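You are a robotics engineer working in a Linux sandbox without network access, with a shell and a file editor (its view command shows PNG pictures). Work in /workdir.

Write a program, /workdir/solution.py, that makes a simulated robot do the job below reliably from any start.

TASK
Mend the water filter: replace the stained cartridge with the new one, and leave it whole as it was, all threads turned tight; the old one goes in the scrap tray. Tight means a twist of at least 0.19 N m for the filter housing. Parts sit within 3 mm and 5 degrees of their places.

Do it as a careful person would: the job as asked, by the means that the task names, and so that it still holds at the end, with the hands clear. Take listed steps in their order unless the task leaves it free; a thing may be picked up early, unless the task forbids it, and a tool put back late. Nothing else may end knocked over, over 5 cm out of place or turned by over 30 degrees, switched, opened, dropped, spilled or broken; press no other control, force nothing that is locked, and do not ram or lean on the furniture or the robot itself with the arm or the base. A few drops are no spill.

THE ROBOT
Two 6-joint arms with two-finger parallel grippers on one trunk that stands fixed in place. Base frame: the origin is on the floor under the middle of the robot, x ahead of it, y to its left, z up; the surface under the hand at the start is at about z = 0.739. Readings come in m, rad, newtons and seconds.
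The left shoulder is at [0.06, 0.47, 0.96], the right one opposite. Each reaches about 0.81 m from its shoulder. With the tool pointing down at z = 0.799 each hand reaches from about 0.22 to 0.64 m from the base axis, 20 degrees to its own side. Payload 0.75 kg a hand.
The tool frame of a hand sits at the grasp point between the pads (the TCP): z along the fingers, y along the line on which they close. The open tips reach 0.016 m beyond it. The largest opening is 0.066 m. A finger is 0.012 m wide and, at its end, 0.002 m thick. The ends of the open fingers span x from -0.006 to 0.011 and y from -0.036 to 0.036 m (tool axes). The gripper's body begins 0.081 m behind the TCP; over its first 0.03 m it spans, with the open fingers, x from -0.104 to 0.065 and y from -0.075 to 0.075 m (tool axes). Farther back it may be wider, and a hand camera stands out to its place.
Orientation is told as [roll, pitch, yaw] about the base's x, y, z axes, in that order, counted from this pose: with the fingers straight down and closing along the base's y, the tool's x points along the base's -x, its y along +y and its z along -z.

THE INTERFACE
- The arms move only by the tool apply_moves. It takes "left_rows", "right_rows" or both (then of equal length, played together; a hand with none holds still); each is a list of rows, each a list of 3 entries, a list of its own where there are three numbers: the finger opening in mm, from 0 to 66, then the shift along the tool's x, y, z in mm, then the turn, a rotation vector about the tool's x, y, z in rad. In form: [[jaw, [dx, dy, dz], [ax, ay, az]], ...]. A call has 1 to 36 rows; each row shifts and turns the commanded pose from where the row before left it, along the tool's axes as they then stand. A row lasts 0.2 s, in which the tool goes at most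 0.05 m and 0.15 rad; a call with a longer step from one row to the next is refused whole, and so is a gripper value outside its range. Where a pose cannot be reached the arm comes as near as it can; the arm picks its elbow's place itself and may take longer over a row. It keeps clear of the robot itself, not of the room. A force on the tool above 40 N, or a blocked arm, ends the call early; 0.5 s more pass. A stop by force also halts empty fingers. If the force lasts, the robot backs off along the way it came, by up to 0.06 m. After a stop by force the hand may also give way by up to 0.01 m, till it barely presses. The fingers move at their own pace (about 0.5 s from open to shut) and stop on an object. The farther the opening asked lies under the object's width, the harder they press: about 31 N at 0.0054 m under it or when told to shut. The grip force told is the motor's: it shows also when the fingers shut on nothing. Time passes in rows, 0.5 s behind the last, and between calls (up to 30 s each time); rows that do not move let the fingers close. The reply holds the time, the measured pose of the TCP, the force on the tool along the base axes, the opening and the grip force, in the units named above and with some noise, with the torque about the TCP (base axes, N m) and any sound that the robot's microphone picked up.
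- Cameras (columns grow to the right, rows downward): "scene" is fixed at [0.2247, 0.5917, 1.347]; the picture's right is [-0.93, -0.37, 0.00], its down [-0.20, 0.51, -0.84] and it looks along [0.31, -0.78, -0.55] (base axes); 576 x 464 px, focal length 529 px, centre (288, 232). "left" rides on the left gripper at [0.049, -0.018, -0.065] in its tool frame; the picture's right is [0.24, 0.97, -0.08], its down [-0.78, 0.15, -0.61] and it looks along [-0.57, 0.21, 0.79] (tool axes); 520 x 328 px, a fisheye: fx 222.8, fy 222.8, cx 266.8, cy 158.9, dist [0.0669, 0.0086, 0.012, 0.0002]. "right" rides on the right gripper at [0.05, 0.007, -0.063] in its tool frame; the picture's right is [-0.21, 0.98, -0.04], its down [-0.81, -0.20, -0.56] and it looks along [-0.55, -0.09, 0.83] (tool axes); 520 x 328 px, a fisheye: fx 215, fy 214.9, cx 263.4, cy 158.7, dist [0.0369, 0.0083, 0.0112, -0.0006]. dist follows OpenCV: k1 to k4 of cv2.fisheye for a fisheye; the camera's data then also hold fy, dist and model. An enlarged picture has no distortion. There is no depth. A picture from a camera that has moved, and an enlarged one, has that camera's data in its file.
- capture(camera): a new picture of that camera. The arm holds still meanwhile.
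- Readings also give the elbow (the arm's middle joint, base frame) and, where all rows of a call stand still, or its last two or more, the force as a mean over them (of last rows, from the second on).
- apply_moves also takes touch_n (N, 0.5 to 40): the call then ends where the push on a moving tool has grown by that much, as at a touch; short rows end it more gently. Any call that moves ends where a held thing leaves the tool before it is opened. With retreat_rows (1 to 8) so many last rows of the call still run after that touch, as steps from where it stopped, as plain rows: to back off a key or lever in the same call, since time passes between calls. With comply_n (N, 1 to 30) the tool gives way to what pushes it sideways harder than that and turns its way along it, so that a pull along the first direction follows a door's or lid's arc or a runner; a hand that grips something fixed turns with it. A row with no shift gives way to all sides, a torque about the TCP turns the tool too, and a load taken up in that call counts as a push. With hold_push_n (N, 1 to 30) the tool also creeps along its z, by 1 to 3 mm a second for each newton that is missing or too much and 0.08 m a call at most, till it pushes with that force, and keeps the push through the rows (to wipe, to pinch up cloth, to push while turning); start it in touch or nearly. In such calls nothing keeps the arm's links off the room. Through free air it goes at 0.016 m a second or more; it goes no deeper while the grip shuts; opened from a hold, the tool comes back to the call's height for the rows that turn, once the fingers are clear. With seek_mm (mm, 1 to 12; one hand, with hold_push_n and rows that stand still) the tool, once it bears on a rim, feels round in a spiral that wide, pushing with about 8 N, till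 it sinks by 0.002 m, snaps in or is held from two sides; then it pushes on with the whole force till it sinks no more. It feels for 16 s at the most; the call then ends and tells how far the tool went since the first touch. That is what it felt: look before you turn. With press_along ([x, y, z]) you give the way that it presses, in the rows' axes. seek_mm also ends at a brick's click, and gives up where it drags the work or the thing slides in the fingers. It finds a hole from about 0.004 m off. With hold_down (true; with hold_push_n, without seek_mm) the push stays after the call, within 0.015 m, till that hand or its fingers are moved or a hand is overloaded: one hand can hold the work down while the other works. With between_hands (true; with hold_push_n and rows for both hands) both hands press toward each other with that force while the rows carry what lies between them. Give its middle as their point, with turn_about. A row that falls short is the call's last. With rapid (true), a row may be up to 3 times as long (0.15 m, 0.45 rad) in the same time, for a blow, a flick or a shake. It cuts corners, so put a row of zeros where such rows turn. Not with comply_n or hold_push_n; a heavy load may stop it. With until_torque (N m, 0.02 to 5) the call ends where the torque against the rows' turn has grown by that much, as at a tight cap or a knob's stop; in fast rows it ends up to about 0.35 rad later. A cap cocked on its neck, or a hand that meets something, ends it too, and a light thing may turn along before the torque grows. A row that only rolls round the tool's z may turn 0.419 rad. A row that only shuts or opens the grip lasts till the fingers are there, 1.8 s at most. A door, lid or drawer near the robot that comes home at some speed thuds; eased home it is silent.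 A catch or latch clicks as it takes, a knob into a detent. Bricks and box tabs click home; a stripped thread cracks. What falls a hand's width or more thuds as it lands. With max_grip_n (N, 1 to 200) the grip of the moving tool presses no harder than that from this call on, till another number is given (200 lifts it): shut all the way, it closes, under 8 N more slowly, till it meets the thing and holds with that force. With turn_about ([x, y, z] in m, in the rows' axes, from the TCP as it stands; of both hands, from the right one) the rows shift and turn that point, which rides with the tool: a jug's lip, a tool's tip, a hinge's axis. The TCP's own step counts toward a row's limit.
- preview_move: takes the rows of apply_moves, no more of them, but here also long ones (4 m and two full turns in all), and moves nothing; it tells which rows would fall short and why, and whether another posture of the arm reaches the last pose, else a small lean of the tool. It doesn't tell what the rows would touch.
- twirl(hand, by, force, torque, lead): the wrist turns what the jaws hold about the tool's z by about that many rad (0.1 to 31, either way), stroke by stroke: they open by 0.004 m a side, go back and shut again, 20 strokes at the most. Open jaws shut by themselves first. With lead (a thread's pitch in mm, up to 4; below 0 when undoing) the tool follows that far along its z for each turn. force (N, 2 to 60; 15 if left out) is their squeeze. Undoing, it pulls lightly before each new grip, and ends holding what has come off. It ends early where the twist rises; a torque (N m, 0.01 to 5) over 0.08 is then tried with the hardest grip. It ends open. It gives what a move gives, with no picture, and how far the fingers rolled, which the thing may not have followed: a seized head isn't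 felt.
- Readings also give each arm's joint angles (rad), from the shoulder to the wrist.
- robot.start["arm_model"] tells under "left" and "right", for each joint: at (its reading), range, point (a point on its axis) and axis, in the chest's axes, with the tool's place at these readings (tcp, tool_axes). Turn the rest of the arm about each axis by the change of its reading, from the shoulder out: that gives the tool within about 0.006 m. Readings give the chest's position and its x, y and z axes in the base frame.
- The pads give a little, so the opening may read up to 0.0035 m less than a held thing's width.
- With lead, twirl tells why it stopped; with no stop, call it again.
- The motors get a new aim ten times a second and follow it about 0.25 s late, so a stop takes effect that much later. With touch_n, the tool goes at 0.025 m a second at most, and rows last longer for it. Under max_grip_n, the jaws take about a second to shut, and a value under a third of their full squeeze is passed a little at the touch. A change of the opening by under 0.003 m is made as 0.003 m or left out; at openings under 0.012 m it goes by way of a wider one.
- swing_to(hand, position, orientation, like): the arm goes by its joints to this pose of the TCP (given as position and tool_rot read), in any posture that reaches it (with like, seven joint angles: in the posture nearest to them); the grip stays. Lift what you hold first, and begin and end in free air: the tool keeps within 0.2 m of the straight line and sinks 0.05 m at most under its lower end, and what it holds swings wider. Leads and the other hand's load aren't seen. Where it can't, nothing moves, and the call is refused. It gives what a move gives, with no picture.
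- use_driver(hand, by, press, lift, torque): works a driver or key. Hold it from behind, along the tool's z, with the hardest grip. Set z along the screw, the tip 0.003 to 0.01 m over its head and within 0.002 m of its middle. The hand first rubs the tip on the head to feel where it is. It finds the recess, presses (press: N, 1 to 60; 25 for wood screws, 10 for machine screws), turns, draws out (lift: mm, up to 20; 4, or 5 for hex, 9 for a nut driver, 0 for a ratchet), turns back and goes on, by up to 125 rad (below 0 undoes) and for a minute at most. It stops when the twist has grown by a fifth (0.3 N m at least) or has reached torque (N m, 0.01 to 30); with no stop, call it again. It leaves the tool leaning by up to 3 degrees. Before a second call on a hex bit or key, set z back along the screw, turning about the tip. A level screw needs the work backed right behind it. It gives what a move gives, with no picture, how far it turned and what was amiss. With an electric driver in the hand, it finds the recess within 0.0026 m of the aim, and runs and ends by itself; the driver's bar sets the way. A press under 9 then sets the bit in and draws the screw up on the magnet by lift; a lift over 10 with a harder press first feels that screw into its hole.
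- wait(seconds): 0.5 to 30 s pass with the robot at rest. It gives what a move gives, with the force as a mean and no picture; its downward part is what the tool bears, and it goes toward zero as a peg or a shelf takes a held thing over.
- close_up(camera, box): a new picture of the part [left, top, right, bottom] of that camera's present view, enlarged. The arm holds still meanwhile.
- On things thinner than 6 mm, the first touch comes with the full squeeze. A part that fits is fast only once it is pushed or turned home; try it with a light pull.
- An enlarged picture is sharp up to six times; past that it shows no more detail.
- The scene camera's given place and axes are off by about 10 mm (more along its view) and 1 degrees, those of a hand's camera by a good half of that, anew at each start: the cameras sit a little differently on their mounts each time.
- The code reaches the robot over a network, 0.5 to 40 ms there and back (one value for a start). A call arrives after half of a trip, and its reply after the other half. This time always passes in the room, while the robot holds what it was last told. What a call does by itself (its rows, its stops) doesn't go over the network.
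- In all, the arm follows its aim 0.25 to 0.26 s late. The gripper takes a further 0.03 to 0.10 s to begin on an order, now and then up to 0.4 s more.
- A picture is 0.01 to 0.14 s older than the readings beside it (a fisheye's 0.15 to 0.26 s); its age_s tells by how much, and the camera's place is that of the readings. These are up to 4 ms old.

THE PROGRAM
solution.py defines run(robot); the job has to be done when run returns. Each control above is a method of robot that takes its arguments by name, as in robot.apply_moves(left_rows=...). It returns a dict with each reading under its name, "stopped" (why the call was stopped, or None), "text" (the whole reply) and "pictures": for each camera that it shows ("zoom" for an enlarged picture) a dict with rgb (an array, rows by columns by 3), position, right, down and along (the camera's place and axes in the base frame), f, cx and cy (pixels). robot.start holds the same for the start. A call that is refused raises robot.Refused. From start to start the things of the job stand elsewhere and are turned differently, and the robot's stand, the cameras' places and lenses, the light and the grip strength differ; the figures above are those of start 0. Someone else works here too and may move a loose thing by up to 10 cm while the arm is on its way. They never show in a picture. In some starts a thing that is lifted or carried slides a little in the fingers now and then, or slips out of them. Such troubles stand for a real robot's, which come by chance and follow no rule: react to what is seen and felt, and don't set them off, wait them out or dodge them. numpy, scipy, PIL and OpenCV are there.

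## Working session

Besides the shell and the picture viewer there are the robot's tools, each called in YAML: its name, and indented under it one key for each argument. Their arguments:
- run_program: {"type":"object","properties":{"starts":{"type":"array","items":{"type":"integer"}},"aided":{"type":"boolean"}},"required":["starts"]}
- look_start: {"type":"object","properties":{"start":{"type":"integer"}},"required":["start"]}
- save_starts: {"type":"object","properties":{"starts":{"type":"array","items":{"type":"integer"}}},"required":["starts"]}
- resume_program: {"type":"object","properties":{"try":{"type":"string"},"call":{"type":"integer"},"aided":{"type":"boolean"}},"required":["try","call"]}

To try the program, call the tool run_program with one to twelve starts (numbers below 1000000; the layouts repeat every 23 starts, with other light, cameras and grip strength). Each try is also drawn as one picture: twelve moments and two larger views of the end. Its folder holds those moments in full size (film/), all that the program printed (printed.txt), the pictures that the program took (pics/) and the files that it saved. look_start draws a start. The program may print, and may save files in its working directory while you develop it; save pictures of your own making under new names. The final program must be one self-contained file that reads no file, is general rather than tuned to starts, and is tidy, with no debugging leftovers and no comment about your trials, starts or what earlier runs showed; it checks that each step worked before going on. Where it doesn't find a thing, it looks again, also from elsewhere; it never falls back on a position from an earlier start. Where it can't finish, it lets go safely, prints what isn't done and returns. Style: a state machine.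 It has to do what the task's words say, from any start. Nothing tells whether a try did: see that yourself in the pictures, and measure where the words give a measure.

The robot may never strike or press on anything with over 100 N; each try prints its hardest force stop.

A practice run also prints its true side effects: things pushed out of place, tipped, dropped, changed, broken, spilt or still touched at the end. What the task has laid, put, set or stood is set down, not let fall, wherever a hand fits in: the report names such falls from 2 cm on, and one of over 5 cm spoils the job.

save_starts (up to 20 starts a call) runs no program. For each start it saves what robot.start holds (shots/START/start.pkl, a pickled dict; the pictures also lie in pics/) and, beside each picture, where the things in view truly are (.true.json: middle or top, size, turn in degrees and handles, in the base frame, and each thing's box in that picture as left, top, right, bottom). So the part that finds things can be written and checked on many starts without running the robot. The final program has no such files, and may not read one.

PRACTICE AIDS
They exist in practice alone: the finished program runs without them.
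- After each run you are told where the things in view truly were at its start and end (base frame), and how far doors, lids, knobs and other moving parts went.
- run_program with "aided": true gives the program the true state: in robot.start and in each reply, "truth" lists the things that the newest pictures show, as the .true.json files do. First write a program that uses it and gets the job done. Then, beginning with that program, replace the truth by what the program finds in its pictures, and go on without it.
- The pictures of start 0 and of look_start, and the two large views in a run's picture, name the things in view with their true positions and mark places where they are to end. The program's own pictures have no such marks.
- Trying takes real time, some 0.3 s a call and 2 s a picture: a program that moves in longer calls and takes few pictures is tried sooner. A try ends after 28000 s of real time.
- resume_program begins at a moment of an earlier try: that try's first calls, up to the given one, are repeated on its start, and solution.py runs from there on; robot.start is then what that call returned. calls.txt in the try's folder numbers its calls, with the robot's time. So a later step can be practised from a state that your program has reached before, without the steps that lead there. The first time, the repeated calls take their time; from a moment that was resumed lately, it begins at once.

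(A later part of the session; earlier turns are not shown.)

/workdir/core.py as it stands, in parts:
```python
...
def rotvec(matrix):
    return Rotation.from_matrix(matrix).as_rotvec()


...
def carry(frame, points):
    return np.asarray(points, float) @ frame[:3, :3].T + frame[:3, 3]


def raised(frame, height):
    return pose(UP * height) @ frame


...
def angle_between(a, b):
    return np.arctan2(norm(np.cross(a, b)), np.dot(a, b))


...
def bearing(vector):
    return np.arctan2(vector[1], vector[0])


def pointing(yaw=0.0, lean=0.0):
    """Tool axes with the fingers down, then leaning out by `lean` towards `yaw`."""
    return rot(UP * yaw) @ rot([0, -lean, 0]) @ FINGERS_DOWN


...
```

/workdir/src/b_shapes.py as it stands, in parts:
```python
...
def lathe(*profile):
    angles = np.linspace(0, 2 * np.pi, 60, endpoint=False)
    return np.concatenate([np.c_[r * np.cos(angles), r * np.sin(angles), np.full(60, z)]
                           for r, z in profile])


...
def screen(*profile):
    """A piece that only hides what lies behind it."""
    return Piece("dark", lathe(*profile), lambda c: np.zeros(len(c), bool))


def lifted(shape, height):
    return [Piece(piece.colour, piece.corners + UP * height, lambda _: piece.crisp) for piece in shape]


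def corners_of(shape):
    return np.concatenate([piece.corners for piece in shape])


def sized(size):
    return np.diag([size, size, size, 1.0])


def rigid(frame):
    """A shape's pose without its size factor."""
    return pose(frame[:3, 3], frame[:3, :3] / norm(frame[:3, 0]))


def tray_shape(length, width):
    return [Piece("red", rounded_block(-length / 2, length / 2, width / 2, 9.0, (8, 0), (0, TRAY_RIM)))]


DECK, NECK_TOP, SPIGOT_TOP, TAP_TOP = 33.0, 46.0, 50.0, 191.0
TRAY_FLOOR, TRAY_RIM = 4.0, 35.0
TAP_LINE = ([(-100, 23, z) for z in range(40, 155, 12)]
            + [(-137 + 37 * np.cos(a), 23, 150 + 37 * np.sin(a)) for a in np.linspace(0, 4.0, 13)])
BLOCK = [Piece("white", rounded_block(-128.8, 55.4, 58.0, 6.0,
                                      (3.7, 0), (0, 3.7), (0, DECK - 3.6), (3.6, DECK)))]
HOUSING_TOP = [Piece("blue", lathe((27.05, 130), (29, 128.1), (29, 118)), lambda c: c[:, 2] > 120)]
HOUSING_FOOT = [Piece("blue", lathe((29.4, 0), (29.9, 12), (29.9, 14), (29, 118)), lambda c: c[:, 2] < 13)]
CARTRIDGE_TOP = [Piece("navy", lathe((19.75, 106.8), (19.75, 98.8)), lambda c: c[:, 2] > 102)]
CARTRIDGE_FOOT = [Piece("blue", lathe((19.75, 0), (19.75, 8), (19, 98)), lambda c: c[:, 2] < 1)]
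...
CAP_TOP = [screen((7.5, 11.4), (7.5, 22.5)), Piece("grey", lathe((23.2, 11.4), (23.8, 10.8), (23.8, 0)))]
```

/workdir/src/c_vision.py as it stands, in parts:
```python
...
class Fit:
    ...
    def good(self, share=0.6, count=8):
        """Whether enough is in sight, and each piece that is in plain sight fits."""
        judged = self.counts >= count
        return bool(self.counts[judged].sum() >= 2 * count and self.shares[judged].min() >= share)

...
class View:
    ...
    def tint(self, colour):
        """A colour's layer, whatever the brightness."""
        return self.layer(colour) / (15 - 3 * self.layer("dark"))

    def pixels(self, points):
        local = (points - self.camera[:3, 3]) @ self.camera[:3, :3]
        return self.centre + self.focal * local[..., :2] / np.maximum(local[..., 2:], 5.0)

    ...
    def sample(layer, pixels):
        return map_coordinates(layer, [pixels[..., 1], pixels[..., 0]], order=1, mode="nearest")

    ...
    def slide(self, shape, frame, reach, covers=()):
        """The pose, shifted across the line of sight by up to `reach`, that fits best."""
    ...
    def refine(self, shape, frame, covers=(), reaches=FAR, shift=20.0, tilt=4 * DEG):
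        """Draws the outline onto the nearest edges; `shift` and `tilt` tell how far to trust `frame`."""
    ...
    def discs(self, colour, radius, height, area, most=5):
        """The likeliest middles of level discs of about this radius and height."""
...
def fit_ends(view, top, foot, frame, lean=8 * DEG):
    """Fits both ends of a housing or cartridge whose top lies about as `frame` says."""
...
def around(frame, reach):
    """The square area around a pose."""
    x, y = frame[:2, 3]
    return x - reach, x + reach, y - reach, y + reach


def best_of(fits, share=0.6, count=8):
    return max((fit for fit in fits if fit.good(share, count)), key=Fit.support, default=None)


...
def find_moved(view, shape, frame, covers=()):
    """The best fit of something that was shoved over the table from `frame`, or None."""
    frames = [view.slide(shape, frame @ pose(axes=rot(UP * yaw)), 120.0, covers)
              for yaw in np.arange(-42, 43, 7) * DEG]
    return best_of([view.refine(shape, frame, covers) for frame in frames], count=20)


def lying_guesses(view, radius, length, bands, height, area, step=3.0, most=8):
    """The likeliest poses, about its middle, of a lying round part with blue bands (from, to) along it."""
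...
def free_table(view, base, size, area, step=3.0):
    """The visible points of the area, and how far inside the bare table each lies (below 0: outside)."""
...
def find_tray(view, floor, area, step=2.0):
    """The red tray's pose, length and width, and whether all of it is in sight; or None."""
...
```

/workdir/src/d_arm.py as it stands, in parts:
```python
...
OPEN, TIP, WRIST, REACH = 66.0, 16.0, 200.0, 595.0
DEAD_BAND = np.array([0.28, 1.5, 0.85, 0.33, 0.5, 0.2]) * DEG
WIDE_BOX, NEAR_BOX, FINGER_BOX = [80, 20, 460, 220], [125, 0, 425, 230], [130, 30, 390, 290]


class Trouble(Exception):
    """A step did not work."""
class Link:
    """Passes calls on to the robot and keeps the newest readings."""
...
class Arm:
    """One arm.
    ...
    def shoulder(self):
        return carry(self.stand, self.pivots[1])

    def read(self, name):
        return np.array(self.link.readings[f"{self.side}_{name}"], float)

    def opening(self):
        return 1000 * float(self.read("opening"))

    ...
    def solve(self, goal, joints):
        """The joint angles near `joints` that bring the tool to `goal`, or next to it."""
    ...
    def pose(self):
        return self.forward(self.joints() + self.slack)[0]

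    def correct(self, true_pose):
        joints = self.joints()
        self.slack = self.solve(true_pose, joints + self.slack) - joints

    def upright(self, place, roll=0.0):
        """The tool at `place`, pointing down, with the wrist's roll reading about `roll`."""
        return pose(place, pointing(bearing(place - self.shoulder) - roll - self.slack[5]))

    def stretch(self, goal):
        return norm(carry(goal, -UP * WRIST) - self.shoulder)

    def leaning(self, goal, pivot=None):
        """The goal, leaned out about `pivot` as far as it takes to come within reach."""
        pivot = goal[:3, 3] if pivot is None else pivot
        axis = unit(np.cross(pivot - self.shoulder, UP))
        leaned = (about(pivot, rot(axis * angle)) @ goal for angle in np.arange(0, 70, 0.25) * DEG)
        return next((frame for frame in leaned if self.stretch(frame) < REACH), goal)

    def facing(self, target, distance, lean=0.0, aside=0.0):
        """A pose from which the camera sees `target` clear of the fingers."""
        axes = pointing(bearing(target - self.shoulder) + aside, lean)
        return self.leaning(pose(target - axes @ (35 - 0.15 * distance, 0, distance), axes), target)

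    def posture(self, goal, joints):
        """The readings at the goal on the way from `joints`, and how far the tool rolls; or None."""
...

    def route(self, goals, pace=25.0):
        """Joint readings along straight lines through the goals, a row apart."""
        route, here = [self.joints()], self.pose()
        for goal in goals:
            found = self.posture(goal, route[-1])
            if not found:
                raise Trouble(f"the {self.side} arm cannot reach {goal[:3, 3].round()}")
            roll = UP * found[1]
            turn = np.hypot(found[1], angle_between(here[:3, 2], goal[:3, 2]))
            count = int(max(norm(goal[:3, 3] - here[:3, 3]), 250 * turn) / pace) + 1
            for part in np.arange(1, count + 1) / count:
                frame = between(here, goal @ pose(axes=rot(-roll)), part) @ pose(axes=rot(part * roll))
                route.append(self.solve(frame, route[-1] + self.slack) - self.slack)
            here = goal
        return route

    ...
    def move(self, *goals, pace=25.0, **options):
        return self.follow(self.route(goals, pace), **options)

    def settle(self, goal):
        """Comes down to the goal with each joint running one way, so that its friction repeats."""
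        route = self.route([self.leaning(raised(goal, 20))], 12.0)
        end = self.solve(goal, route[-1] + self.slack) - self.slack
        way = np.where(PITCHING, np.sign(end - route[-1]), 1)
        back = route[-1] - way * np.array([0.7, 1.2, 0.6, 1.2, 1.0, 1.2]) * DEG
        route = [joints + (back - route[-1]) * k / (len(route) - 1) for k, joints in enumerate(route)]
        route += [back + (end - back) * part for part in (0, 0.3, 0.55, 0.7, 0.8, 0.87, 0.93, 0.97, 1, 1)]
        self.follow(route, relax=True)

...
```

View /workdir/start0/pics/000_scene.png

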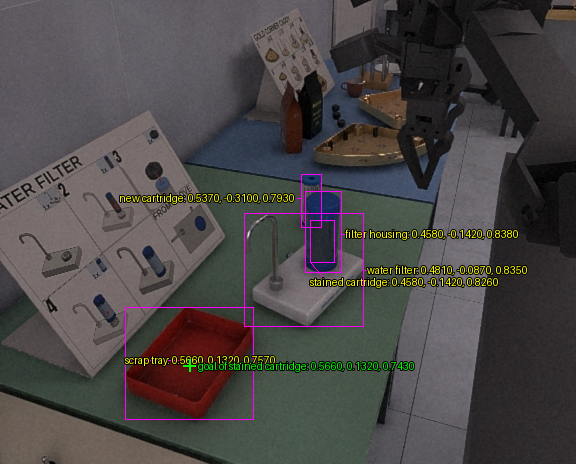

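```bash
cd /workdir && grep -H -i "left the tool" runs/*/dbg.txt | grep '!!' | cut -c1-220; echo; grep -H "dropped" runs/*/dbg.txt | cut -c1-150; ls runs | wc -l
```

```text
runs/014_start46/dbg.txt:  !! call 156 247.0 ['stopped in row 5 (right hand): the held thing left the tool; the commanded pose is now the measured one']
runs/015_start49/dbg.txt:  !! call 71 106.0 ['stopped in row 11 (right hand): the held thing left the tool; the commanded pose is now the measured one']
runs/017_start70/dbg.txt:  !! call 199 262.2 ['stopped in row 10 (right hand): the held thing left the tool; the commanded pose is now the measured one']
runs/018_start55/dbg.txt:  !! call 132 196.4 ['stopped in row 11 (right hand): the held thing left the tool; the commanded pose is now the measured one']
runs/018_start55/dbg.txt:  !! call 184 267.2 ['stopped in row 10 (right hand): the held thing left the tool; the commanded pose is now the measured one']
runs/018_start77/dbg.txt:  !! call 197 262.1 ['stopped in row 8 (right hand): the held thing left the tool; the commanded pose is now the measured one']
runs/018_start79/dbg.txt:  !! call 112 161.2 ['stopped in row 4 (right hand): the held thing left the tool; the commanded pose is now the measured one']
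runs/019_start55/dbg.txt:  !! call 17 202.5 ['stopped in row 1 (right hand): the held thing left the tool; the commanded pose is now the measured one']
runs/021_start100/dbg.txt:  !! call 361 475.9 ['stopped in row 4 (right hand): the held thing left the tool; the commanded pose is now the measured one']
runs/021_start99/dbg.txt:  !! call 242 337.2 ['stopped in row 5 (right hand): the held thing left the tool; the commanded pose is now the measured one']

runs/017_start70/dbg.txt:dropped stained cartridge foot [ 0.52 -2.18 74.42]
runs/018_start55/dbg.txt:dropped housing foot [-1.7  -1.45 65.84]
runs/018_start55/dbg.txt:dropped housing foot [-34.16  27.26  41.38]
runs/018_start55/dbg.txt:dropped housing foot [-32.53  31.08  43.21]
runs/018_start77/dbg.txt:dropped stained cartridge foot [-1.54  1.59 75.24]
runs/018_start79/dbg.txt:dropped housing foot [  1.14  -1.1  133.73]
runs/021_start100/dbg.txt:dropped housing foot [-14.19 -43.32 173.34]
runs/021_start100/dbg.txt:dropped housing foot [ -85.52 -203.61   95.08]
runs/021_start92/dbg.txt:dropped stained cartridge foot [  3.64   1.52 129.32]
runs/021_start93/dbg.txt:dropped new cartridge foot [ 1.92  0.85 89.19]
runs/021_start94/dbg.txt:dropped stained cartridge foot [-20.97 133.52 210.7 ]
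runs/021_start95/dbg.txt:dropped centring cap foot [ -0.63   1.27 155.91]
runs/021_start96/dbg.txt:dropped stained cartridge foot [  1.7   24.83 219.82]
runs/021_start97/dbg.txt:dropped new cartridge foot [  74.38 -127.44   81.9 ]
runs/021_start98/dbg.txt:dropped stained cartridge foot [  0.03  50.82 215.53]
runs/021_start99/dbg.txt:dropped new cartridge foot [ 28.42 -64.22  81.08]
74
```

```bash
cd /workdir && rm -rf src_v21 && cp -r src src_v21 && cat > src/f_cell.py <<'EOF'

# --------------------------------------------------------------- the bench

TABLE_AREA = (150, 720, -520, 380)
ON_FILTER, STANDING, FALLEN, IN_HAND = "on the filter", "standing on the table", "fallen over", "in the hand"
IN_TRAY, LOST, GIVEN_UP = "in the tray", "out of sight", "not found or out of reach"
HAND_BOXES = np.array([[(-8, -36, -5), (12, 36, 16)], [(-20, -55, -45), (20, 55, -5)],
                       [(-30, -75, -81), (30, 75, -45)], [(30, -30, -81), (65, 30, -52)],
                       [(-45, -75, -220), (65, 75, -81)], [(-104, -35, -150), (-45, 35, -81)]], float)


class Part:
    """A round part and where it is.

    `grip` and the blue `bands` are counted from its foot; `seat`, and `entry` where it
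    first meets its mate, from the table.
    """

    def __init__(self, name, top, foot, bands, grip, seat, entry, squeeze):
        self.name, self.top, self.foot, self.bands = name, top, foot, np.array(bands)
        self.grip, self.seat, self.entry, self.squeeze = grip, seat, entry, squeeze
        self.radius, _, self.height = top[-1].corners.max(0)
        self.body = lathe((self.radius, 0), (self.radius, self.height))
        self.place = ON_FILTER
        self.pose = self.in_hand = None

    def held_across(self):
        return self.in_hand[2, 2] > -0.8


class Bench:
    """What is known of the things on the bench, and how the hands keep clear of them."""

    def __init__(self, robot):
        self.link = Link(robot)
        self.right, self.left = Arm(self.link, "right"), Arm(self.link, "left")
        self.old, self.new = (Part(name, CARTRIDGE_TOP, CARTRIDGE_FOOT, CARTRIDGE_BANDS, 97, DECK, SPIGOT_TOP, 25)
                              for name in ("stained cartridge", "new cartridge"))
        self.cap = Part("centring cap", CAP_TOP, [], [], 19, 131.8, 139.8, 22)
        self.housing = Part("housing", HOUSING_TOP, HOUSING_FOOT, HOUSING_BANDS, 120, DECK + 0.3, 145.0, 200)
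        self.new.place = LOST
        self.parts = [self.old, self.new, self.cap, self.housing]
        self.holds = {self.right: None, self.left: None}
        self.size, self.floor = 1.03, 739.0
        self.base = self.tray = self.tray_shape = None
        self.ground, self.room, self.backdrop = np.zeros((0, 3)), np.zeros(0), np.zeros((0, 4))

    def scaled(self, frame):
        return frame @ sized(self.size)

    def level(self, height):
        """The filter's own frame, this high up its axis."""
        return self.base @ pose(UP * height * self.size)

    def along(self, part, share):
        """The point on the part's axis at this share of its height."""
        return carry(self.scaled(part.pose), UP * part.height * share)

    def offset(self, part):
        """Where the part's foot lies from its seat, in the filter's axes."""
        return carry(inv(self.level(part.seat)), part.pose[:3, 3])

    def lies_in_tray(self, part):
        ends = carry(inv(self.tray), [self.along(part, 0), self.along(part, 1)])
        dbg('ends in tray', ends.ravel(), corners_of(self.tray_shape).max(0)) #D
        return (abs(ends) < corners_of(self.tray_shape).max(0) + UP * 10).all() and np.ptp(ends[:, 2]) < 22

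    def filter_shape(self):
        fitted = [part for part in self.parts if part.place == ON_FILTER]
        if not fitted:
            return [screen((26, DECK), (26, NECK_TOP))] + BLOCK
        return lifted(fitted[-1].top, fitted[-1].seat) + [screen((29, DECK))] + BLOCK

    def obstacles(self, but=None):
        """Balls (x, y, z, radius) that fill the filter and the parts on the table."""
        tower = corners_of(self.filter_shape())[:, 2].max()
        balls = [(self.base, (x, y, 16), 17) for x in np.linspace(-112, 39, 9) for y in np.linspace(-41, 41, 5)]
        balls += [(self.base, (0, 0, z), 32) for z in np.linspace(25, tower - 20, 7)]
        balls += [(self.base, point, 9) for point in TAP_LINE]
        for part in self.parts:
            if part.place in (STANDING, FALLEN) and part is not but:
                balls += [(part.pose, (0, 0, z), part.radius + 2) for z in np.linspace(10, part.height - 10, 7)]
        return np.array([(*carry(self.scaled(frame), point), radius * self.size) for frame, point, radius in balls])

    def clutter(self, but=None):
        """The obstacles, the tray's rim, and what stands behind the filter."""
        length, width, height = corners_of(self.tray_shape).max(0)
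        steps = np.linspace(-1, 1, 17)
        rim = [(*carry(self.tray, (length * x, width * y, height - 4)), 4)
               for x in steps for y in steps if max(abs(x), abs(y)) == 1]
        beyond = (abs(carry(inv(self.tray), self.backdrop[:, :3])[:, :2]) > (length + 20, width + 20)).any(1)
        return np.r_[self.obstacles(but), rim, self.backdrop[beyond]]

    def gaps(self, hand, balls):
        """For each box of the open hand, its least gap to the balls or (but for the fingers) the table."""
        local = carry(inv(hand), np.concatenate([balls[:, :3] - UP * rise for rise in (0, 50, 100)]))[:, None]
        beyond = np.maximum(HAND_BOXES[:, 0] - local, local - HAND_BOXES[:, 1])
        gaps = norm(np.maximum(beyond, 0), axis=2) + np.minimum(beyond.max(2), 0) - np.tile(balls[:, 3:], (3, 1))
        heights = (HAND_BOXES[2:] * hand[2, :3]).min(1).sum(1) + hand[2, 3] - self.floor
        return np.minimum(gaps.min(0), np.r_[np.inf, np.inf, heights])

    def free_spots(self, part):
        """Bare places within the right hand's reach, and how well each suits; the housing leaves one for the cap."""
        balls = self.obstacles(but=part)
        reach = norm(self.ground[:, :2] - self.right.shoulder[:2], axis=1)
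        gaps = norm(self.ground[:, None, :2] - balls[:, :2], axis=2) - balls[:, 3]
        usable = (self.room > 36) & (gaps.min(1) > 36) & (reach > 240) & (reach < 540)
        if not usable.any():
            raise Trouble("no free place is seen on the table")
        spots, room = self.ground[usable], self.room[usable] - 45
        gap = gaps[usable][:, balls[:, 2] > self.floor + 60].min(1)
        for other in self.parts:
            if other.place == FALLEN:
                gap = np.minimum(gap, norm(spots - self.along(other, 0.5), axis=1) - 70)
        score = np.minimum(room, gap - 115)
        if part is self.housing and self.cap.place == ON_FILTER:
            left_for_cap = np.minimum(score, norm(spots[:, None] - spots, axis=2) - 145).max(1)
            score = np.minimum(np.minimum(room, gap - 75), left_for_cap) + 0.05 * room
        return spots, score

    def travel(self, arm, goal):
        """Takes the hand to the goal, over whatever stands in the way."""
        here, part, balls = arm.pose(), self.holds[arm], self.obstacles()
        load = np.r_[[UP * TIP], carry(self.scaled(part.in_hand), part.body) if part else np.zeros((0, 3))]
        hang = max(-(load @ frame[2, :3]).min() for frame in (here, goal))
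        path = np.linspace(here[:2, 3], goal[:2, 3], 20)
        gaps = norm(path[:, None] - balls[:, :2], axis=2).min(0) - balls[:, 3]
        tops = balls[:, 2] + balls[:, 3]
        wide = max(here[2, 2], goal[2, 2]) > -0.94 or (part and part.held_across())
        height = max(np.max(tops[gaps < (170 if wide else 70)] + 15, initial=self.floor + 50) + hang,
                     np.max(tops[gaps < 135] - 35, initial=self.floor))
        over = [arm.leaning(raised(frame, height - frame[2, 3])) for frame in (here, goal) if frame[2, 3] < height]
        direct = norm(path[-1] - path[0]) < 25 and norm(rotvec(goal[:3, :3] @ here[:3, :3].T)) < 0.3
        arm.move(*([] if direct else over), goal)

    def rest(self, arm):
        if norm(arm.pose()[:3, 3] - REST[arm.side][:3, 3]) > 40:
            self.travel(arm, REST[arm.side])

    def make_way(self, arm):
        """Rests the other arm."""
        self.rest(self.left if arm is self.right else self.right)


class Lookout(Bench):
    """The looks that keep the knowledge of the bench up to date."""

    def look(self, arm, box=NEAR_BOX):
        """A picture; what the hand holds is measured in it."""
        view, part = arm.look(box), self.holds[arm]
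        if part:
            self.check_grip(arm)
            if not part.held_across():
                self.see_held(view, part)
            part.pose = arm.pose() @ part.in_hand
            view.covers.append(view.pixels(carry(self.scaled(part.pose), part.body)))
        return view

    def gripping(self, arm):
        return abs(arm.opening() - 2 * self.holds[arm].radius * self.size + 1) < 6 and arm.jaw == 0

    def check_grip(self, arm):
        if not self.gripping(arm):
            raise Trouble(f"the {self.holds[arm].name} is not in the {arm.side} hand")

    def see_held(self, view, part):
        frame = self.scaled(self.right.pose() @ part.in_hand)
        fit = view.refine(part.top + part.foot, frame, reaches=NEAR)
        if not fit.good():
            dbg('held first', fit.shares, fit.counts) #D
            tops = [view.refine(part.top, view.slide(part.top, frame @ pose(-UP * slid), 8.0), tilt=8 * DEG)
                    for slid in (0, 6, 12)]
            fit = max(tops, key=lambda top: top.shares[-1])
            if part.foot:
                fit = best_of([fit_ends(view, part.top, part.foot, fit.pose, 5 * DEG)], 0.5) or fit
        dbg_fit(view, 'held ' + part.name, part.top + part.foot, fit) #D
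        if not fit.good(0.5):
            raise Trouble(f"the {part.name} is not seen in the hand")
        dbg('   slid', (inv(self.right.pose()) @ rigid(fit.pose))[:3, 3] - part.in_hand[:3, 3]) if norm((inv(self.right.pose()) @ rigid(fit.pose))[:3, 3] - part.in_hand[:3, 3]) > 3.5 else 0 #D
        part.in_hand = inv(self.right.pose()) @ rigid(fit.pose)

    def see_filter(self, view, shape=None):
        """Finds the filter near where it was. Tells whether it is there."""
        shape, frame = shape or self.filter_shape(), self.scaled(self.base)
        fits = [view.refine(shape, start, reaches=reaches, tilt=2 * DEG)
                for start in (frame, view.slide(shape, frame, 25.0)) for reaches in (FAR, NEAR)]
        fit = best_of([fit for fit in fits if angle_between(fit.pose[:3, 2], UP) < 6 * DEG], count=15)
        dbg_fit(view, 'filter', shape, fit) #D
        if fit:
            self.base = rigid(fit.pose)
        return fit is not None

    def see_top(self, view, part, frame, reach=15.0, expected=True):
        """Finds the part's top near where `frame` puts it. Tells whether it is there."""
        start = view.slide(part.top, self.scaled(frame), reach)
        fit = view.refine(part.top, start, reaches=NEAR, tilt=0.2 * DEG)
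        if not fit.good(0.85) and norm(frame[:2, 3] - self.base[:2, 3]) < 20:
            fit = view.refine(part.top, fit.pose, reaches=NEAR, tilt=6 * DEG)
            fit.pose = self.scaled(pose(carry(fit.pose, UP * part.grip) - UP * part.grip * self.size))
        distance = norm(carry(fit.pose, UP * part.height) - view.camera[:3, 3])
        share = 0.85 if not expected else 0.55 if part is self.cap else 0.75
        found = fit.good(share) and abs(fit.pose[2, 3] - frame[2, 3]) < 6 + 0.07 * distance
        dbg_fit(view, 'top ' + part.name + str(found), part.top, fit) #D
        if found:
            part.pose = rigid(fit.pose)
        return found

    def see_fitted(self, view, part):
        """Finds the filter and, on its own, the part that is uppermost on it."""
        tower = screen((30, DECK), (part.radius + 2, part.seat + part.height + 8))
        return self.see_filter(view, [tower] + BLOCK) and any(
            self.see_top(view, part, self.level(part.seat + high), 10.0, high < 5) for high in (2, 15))

    def see_standing(self, view, part):
        """Finds the part upright on the table, where it was or anywhere else in the picture."""
        if part.place == STANDING and self.see_top(view, part, pose((*part.pose[:2, 3], self.floor))):
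            return True
        taken = [self.base] + [other.pose for other in self.parts if other.place == STANDING and other is not part]
        height, eye = part.height * self.size, view.camera[:3, 3]
        for top in view.discs(part.top[-1].colour, part.radius * self.size, self.floor + height, TABLE_AREA):
            foot = eye + (top - eye) * (self.floor + height - eye[2]) / (top[2] - eye[2]) - UP * height
            if all(norm(foot - frame[:3, 3]) > 38 for frame in taken):
                if self.see_top(view, part, pose(foot), 5.0, expected=False):
                    return True
        return False

    def see_side(self, view, part, frames):
        """Finds the part on its side, near one of these poses. Tells whether it is there."""
        fits = []
        for frame in frames:
            fit = view.refine(part.top + part.foot, frame, tilt=10 * DEG)
            axis = carry(fit.pose, np.outer(np.linspace(0.25, 0.75, 9) * part.height, UP))
            stained = np.median(view.sample(view.tint("red"), view.pixels(axis))) > 0.06
            height = axis[4, 2] - self.floor - part.radius * self.size
            if (stained == (part is self.old) and -20 < height < 60 and abs(fit.pose[2, 2]) < 0.6
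                    and fit.counts.min() >= 8):
                fits.append(fit)
        fit = best_of(fits, 0.7)
        dbg_fit(view, 'lying ' + part.name, part.top + part.foot, fit) #D
        if fit:
            part.pose = rigid(fit.pose)
        return fit is not None

    def see_lying(self, view, part):
        """Finds the part on its side, where it was or anywhere else in the picture."""
        if part.pose is None or not part.foot:
            return False
        before, lay = self.scaled(part.pose), abs(part.pose[2, 2]) < 0.6
        if lay and self.see_side(view, part, [before, view.slide(part.top + part.foot, before, 25.0)]):
            return True
        radius, length, bands = part.radius * self.size, part.height * self.size, part.bands * self.size
        guesses = [self.scaled(guess) @ pose(-UP * part.height / 2) for height in (0, DECK)
                   for guess in lying_guesses(view, radius, length, bands, self.floor + height + radius, TABLE_AREA)]
        if not self.see_side(view, part, guesses):
            return False
        way = before[:3, 2] if lay else (self.along(part, 0.5) - before[:3, 3]) * (1, 1, 0)
        if part is not self.housing and way @ part.pose[:3, 2] < 0:
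            part.pose = self.end_for_end(part)
        return True

    def end_for_end(self, part):
        return part.pose @ pose(UP * part.height * self.size, FINGERS_DOWN)

    def see_tray(self, view):
        """Finds the tray again, where it was or shoved aside."""
        fit = (best_of([view.refine(self.tray_shape, view.slide(self.tray_shape, self.tray, 30.0))], count=20)
               or find_moved(view, self.tray_shape, self.tray))
        dbg_fit(view, 'tray', self.tray_shape, fit) #D
        if fit:
            eye, rim = view.camera[:3, 3], carry(fit.pose, UP * TRAY_RIM)
            rim = eye + (rim - eye) * (self.floor + TRAY_RIM - eye[2]) / (rim[2] - eye[2])
            dbg('tray shift', rim - UP * TRAY_RIM - self.tray[:3, 3]) #D
            self.tray = pose(rim - UP * TRAY_RIM, rot(UP * bearing(fit.pose[:3, 0])))
        return fit is not None

    def viewpoints(self, arm, point):
        """Yields wide pictures from more and more places over and around a point."""
        self.make_way(arm)
        for dx, dy in ((0, 0), (-90, 0), (0, -130), (0, 130), (90, -70), (90, 70), (-90, -200), (-90, 200)):
            y = np.clip(point[1] + dy, *((-420, 60) if arm is self.right else (0, 380)))
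            self.travel(arm, arm.facing(np.array([np.clip(point[0] + dx, 280, 560), y, self.floor]), 310.0))
            yield self.look(arm, WIDE_BOX)

    def search_filter(self):
        for view in self.viewpoints(self.right, self.base[:3, 3]):
            frame = self.scaled(self.base)
            fit = find_moved(view, self.filter_shape(), frame) or find_moved(view, BLOCK, frame)
            dbg_fit(view, 'search filter', BLOCK, fit) #D
            if fit:
                self.base = rigid(fit.pose)
                return
        raise Trouble("the filter is not found")

    def search_tray(self):
        for view in self.viewpoints(self.left, self.base[:3, 3] + (80, 280, 0)):
            found = find_tray(view, self.floor, TABLE_AREA)
            if found:
                self.travel(self.left, self.left.facing(found[0][:3, 3], 310.0))
                found = find_tray(self.look(self.left, WIDE_BOX), self.floor, around(found[0], 190))
            if found and found[3]:
                self.tray, self.tray_shape = found[0], tray_shape(*found[1:3])
                dbg('tray', self.tray[:3, 3], bearing(self.tray[:3, 0]) / DEG, found[1:]) #D
                return
        raise Trouble("the tray is not found")

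    def search_part(self, part):
        """Looks for a part on the filter, fallen over and upright on the table. Tells where it is."""
        right, last = self.right, (self.base if part.pose is None else part.pose)[:3, 3]
        mates = [self.old, self.new] if part in (self.old, self.new) else [part]
        if norm(last[:2] - self.base[:2, 3]) < 60 and all(mate.place != ON_FILTER for mate in mates):
            self.search_filter()
            self.travel(right, right.leaning(right.upright(self.level(part.seat + part.height + 65)[:3, 3])))
            if self.see_fitted(self.look(right), part):
                return ON_FILTER
        arms = [right, self.left] if part is self.old else [right]
        for arm in sorted(arms, key=lambda arm: norm(arm.shoulder - last)):
            for view in self.viewpoints(arm, last):
                dbg_fit(view, 'search', None, None) #D
                if self.see_lying(view, part):
                    return IN_TRAY if part is self.old and self.lies_in_tray(part) else FALLEN
                if arm is right and self.see_standing(view, part):
                    return STANDING
        return GIVEN_UP

    def map_table(self):
        """Looks over the table beside the filter: what stands there and where it is bare."""
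        self.travel(self.right, self.right.facing(self.base[:3, 3] + (-20, -140, 0), 320.0))
        view = self.look(self.right, WIDE_BOX)
        base = raised(self.base, self.floor - self.base[2, 3])
        self.ground, self.room = free_table(view, base, self.size, TABLE_AREA)
        for part in self.parts:
            if part.place in (STANDING, LOST) and self.see_standing(view, part):
                part.place = STANDING

    def note_backdrop(self):
        """Takes what is not bare table behind the filter to rise steeply from its edge."""
        behind = (self.room < -35) & (self.ground[:, 0] > self.base[0, 3] + 70)
        ground, depth = self.ground[behind][::3], -self.room[behind][::3]
        self.backdrop = np.c_[ground + np.outer(np.minimum(1.4 * depth, 250), UP), np.zeros(len(ground))]

EOF
python - <<'EOF'
import re
p='/workdir/src/b_shapes.py'; s=open(p).read()
s=s.rstrip('\n')+"\nCARTRIDGE_BANDS, HOUSING_BANDS = [(0, 8), (98.8, 106.8)], [(0, 14), (88, 130)]\n\n\n"
open(p,'w').write(s)
p='/workdir/src/d_arm.py'; s=open(p).read()
s=s.replace('''    def correct(self, true_pose):
        joints = self.joints()
        self.slack = self.solve(true_pose, joints + self.slack) - joints

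''','')
s=s.replace('''[130, 30, 390, 290]
''','''[130, 30, 390, 290]
REST = {"left": pose((320, 260, 1070), pointing(-0.5, 0.2)), "right": pose((320, -250, 1070), pointing(0.5, 0.1))}
''')
s=s.replace('''    def route(self, goals, pace=25.0):''','''    def reaches(self, goal):
        """Whether the tool gets to the goal, from above, with the wrist well bent."""
        joints = self.joints()
        for frame in (goal, raised(goal, 70)):
            found = self.stretch(frame) < REACH and self.posture(frame, joints)
            if not found or found[0][4] < 0.35:
                return False
        return True

    def route(self, goals, pace=25.0):''')
s=s.replace('''    def settle(self, goal):''','''    def draw_back(self, pace=6.0):
        goals = [self.leaning(self.pose() @ pose(-UP * back)) for back in (50, 35, 20)]
        self.move(*[goal for goal in goals if self.posture(goal, self.joints())][:1], pace=pace)

    def settle(self, goal):''')
open(p,'w').write(s)
EOF
python -c "
import pickle,glob
import numpy as np
f=glob.glob('/workdir/shots/*/start.pkl')[0]
d=pickle.load(open(f,'rb'))
for s in ('left','right'): print(d['arm_model'][s]['range'], d['arm_model'][s]['at'])
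"
```

```text
[[-3.05433, 3.05433], [-1.81514, 1.22173], [0.0, 0.0], [0.03491, 3.10669], [-3.05433, 3.05433], [-1.8326, 2.19911], [-3.05433, 3.05433]] [0.98978, 0.70372, 0.00017, 0.68173, 0.00087, 1.77675, 0.98314]
[[-3.05433, 3.05433], [-1.81514, 1.22173], [0.0, 0.0], [0.03491, 3.10669], [-3.05433, 3.05433], [-1.8326, 2.19911], [-3.05433, 3.05433]] [0.4674, 0.03456, 0.0, 1.43833, -0.00052, 1.68459, 0.46443]
```

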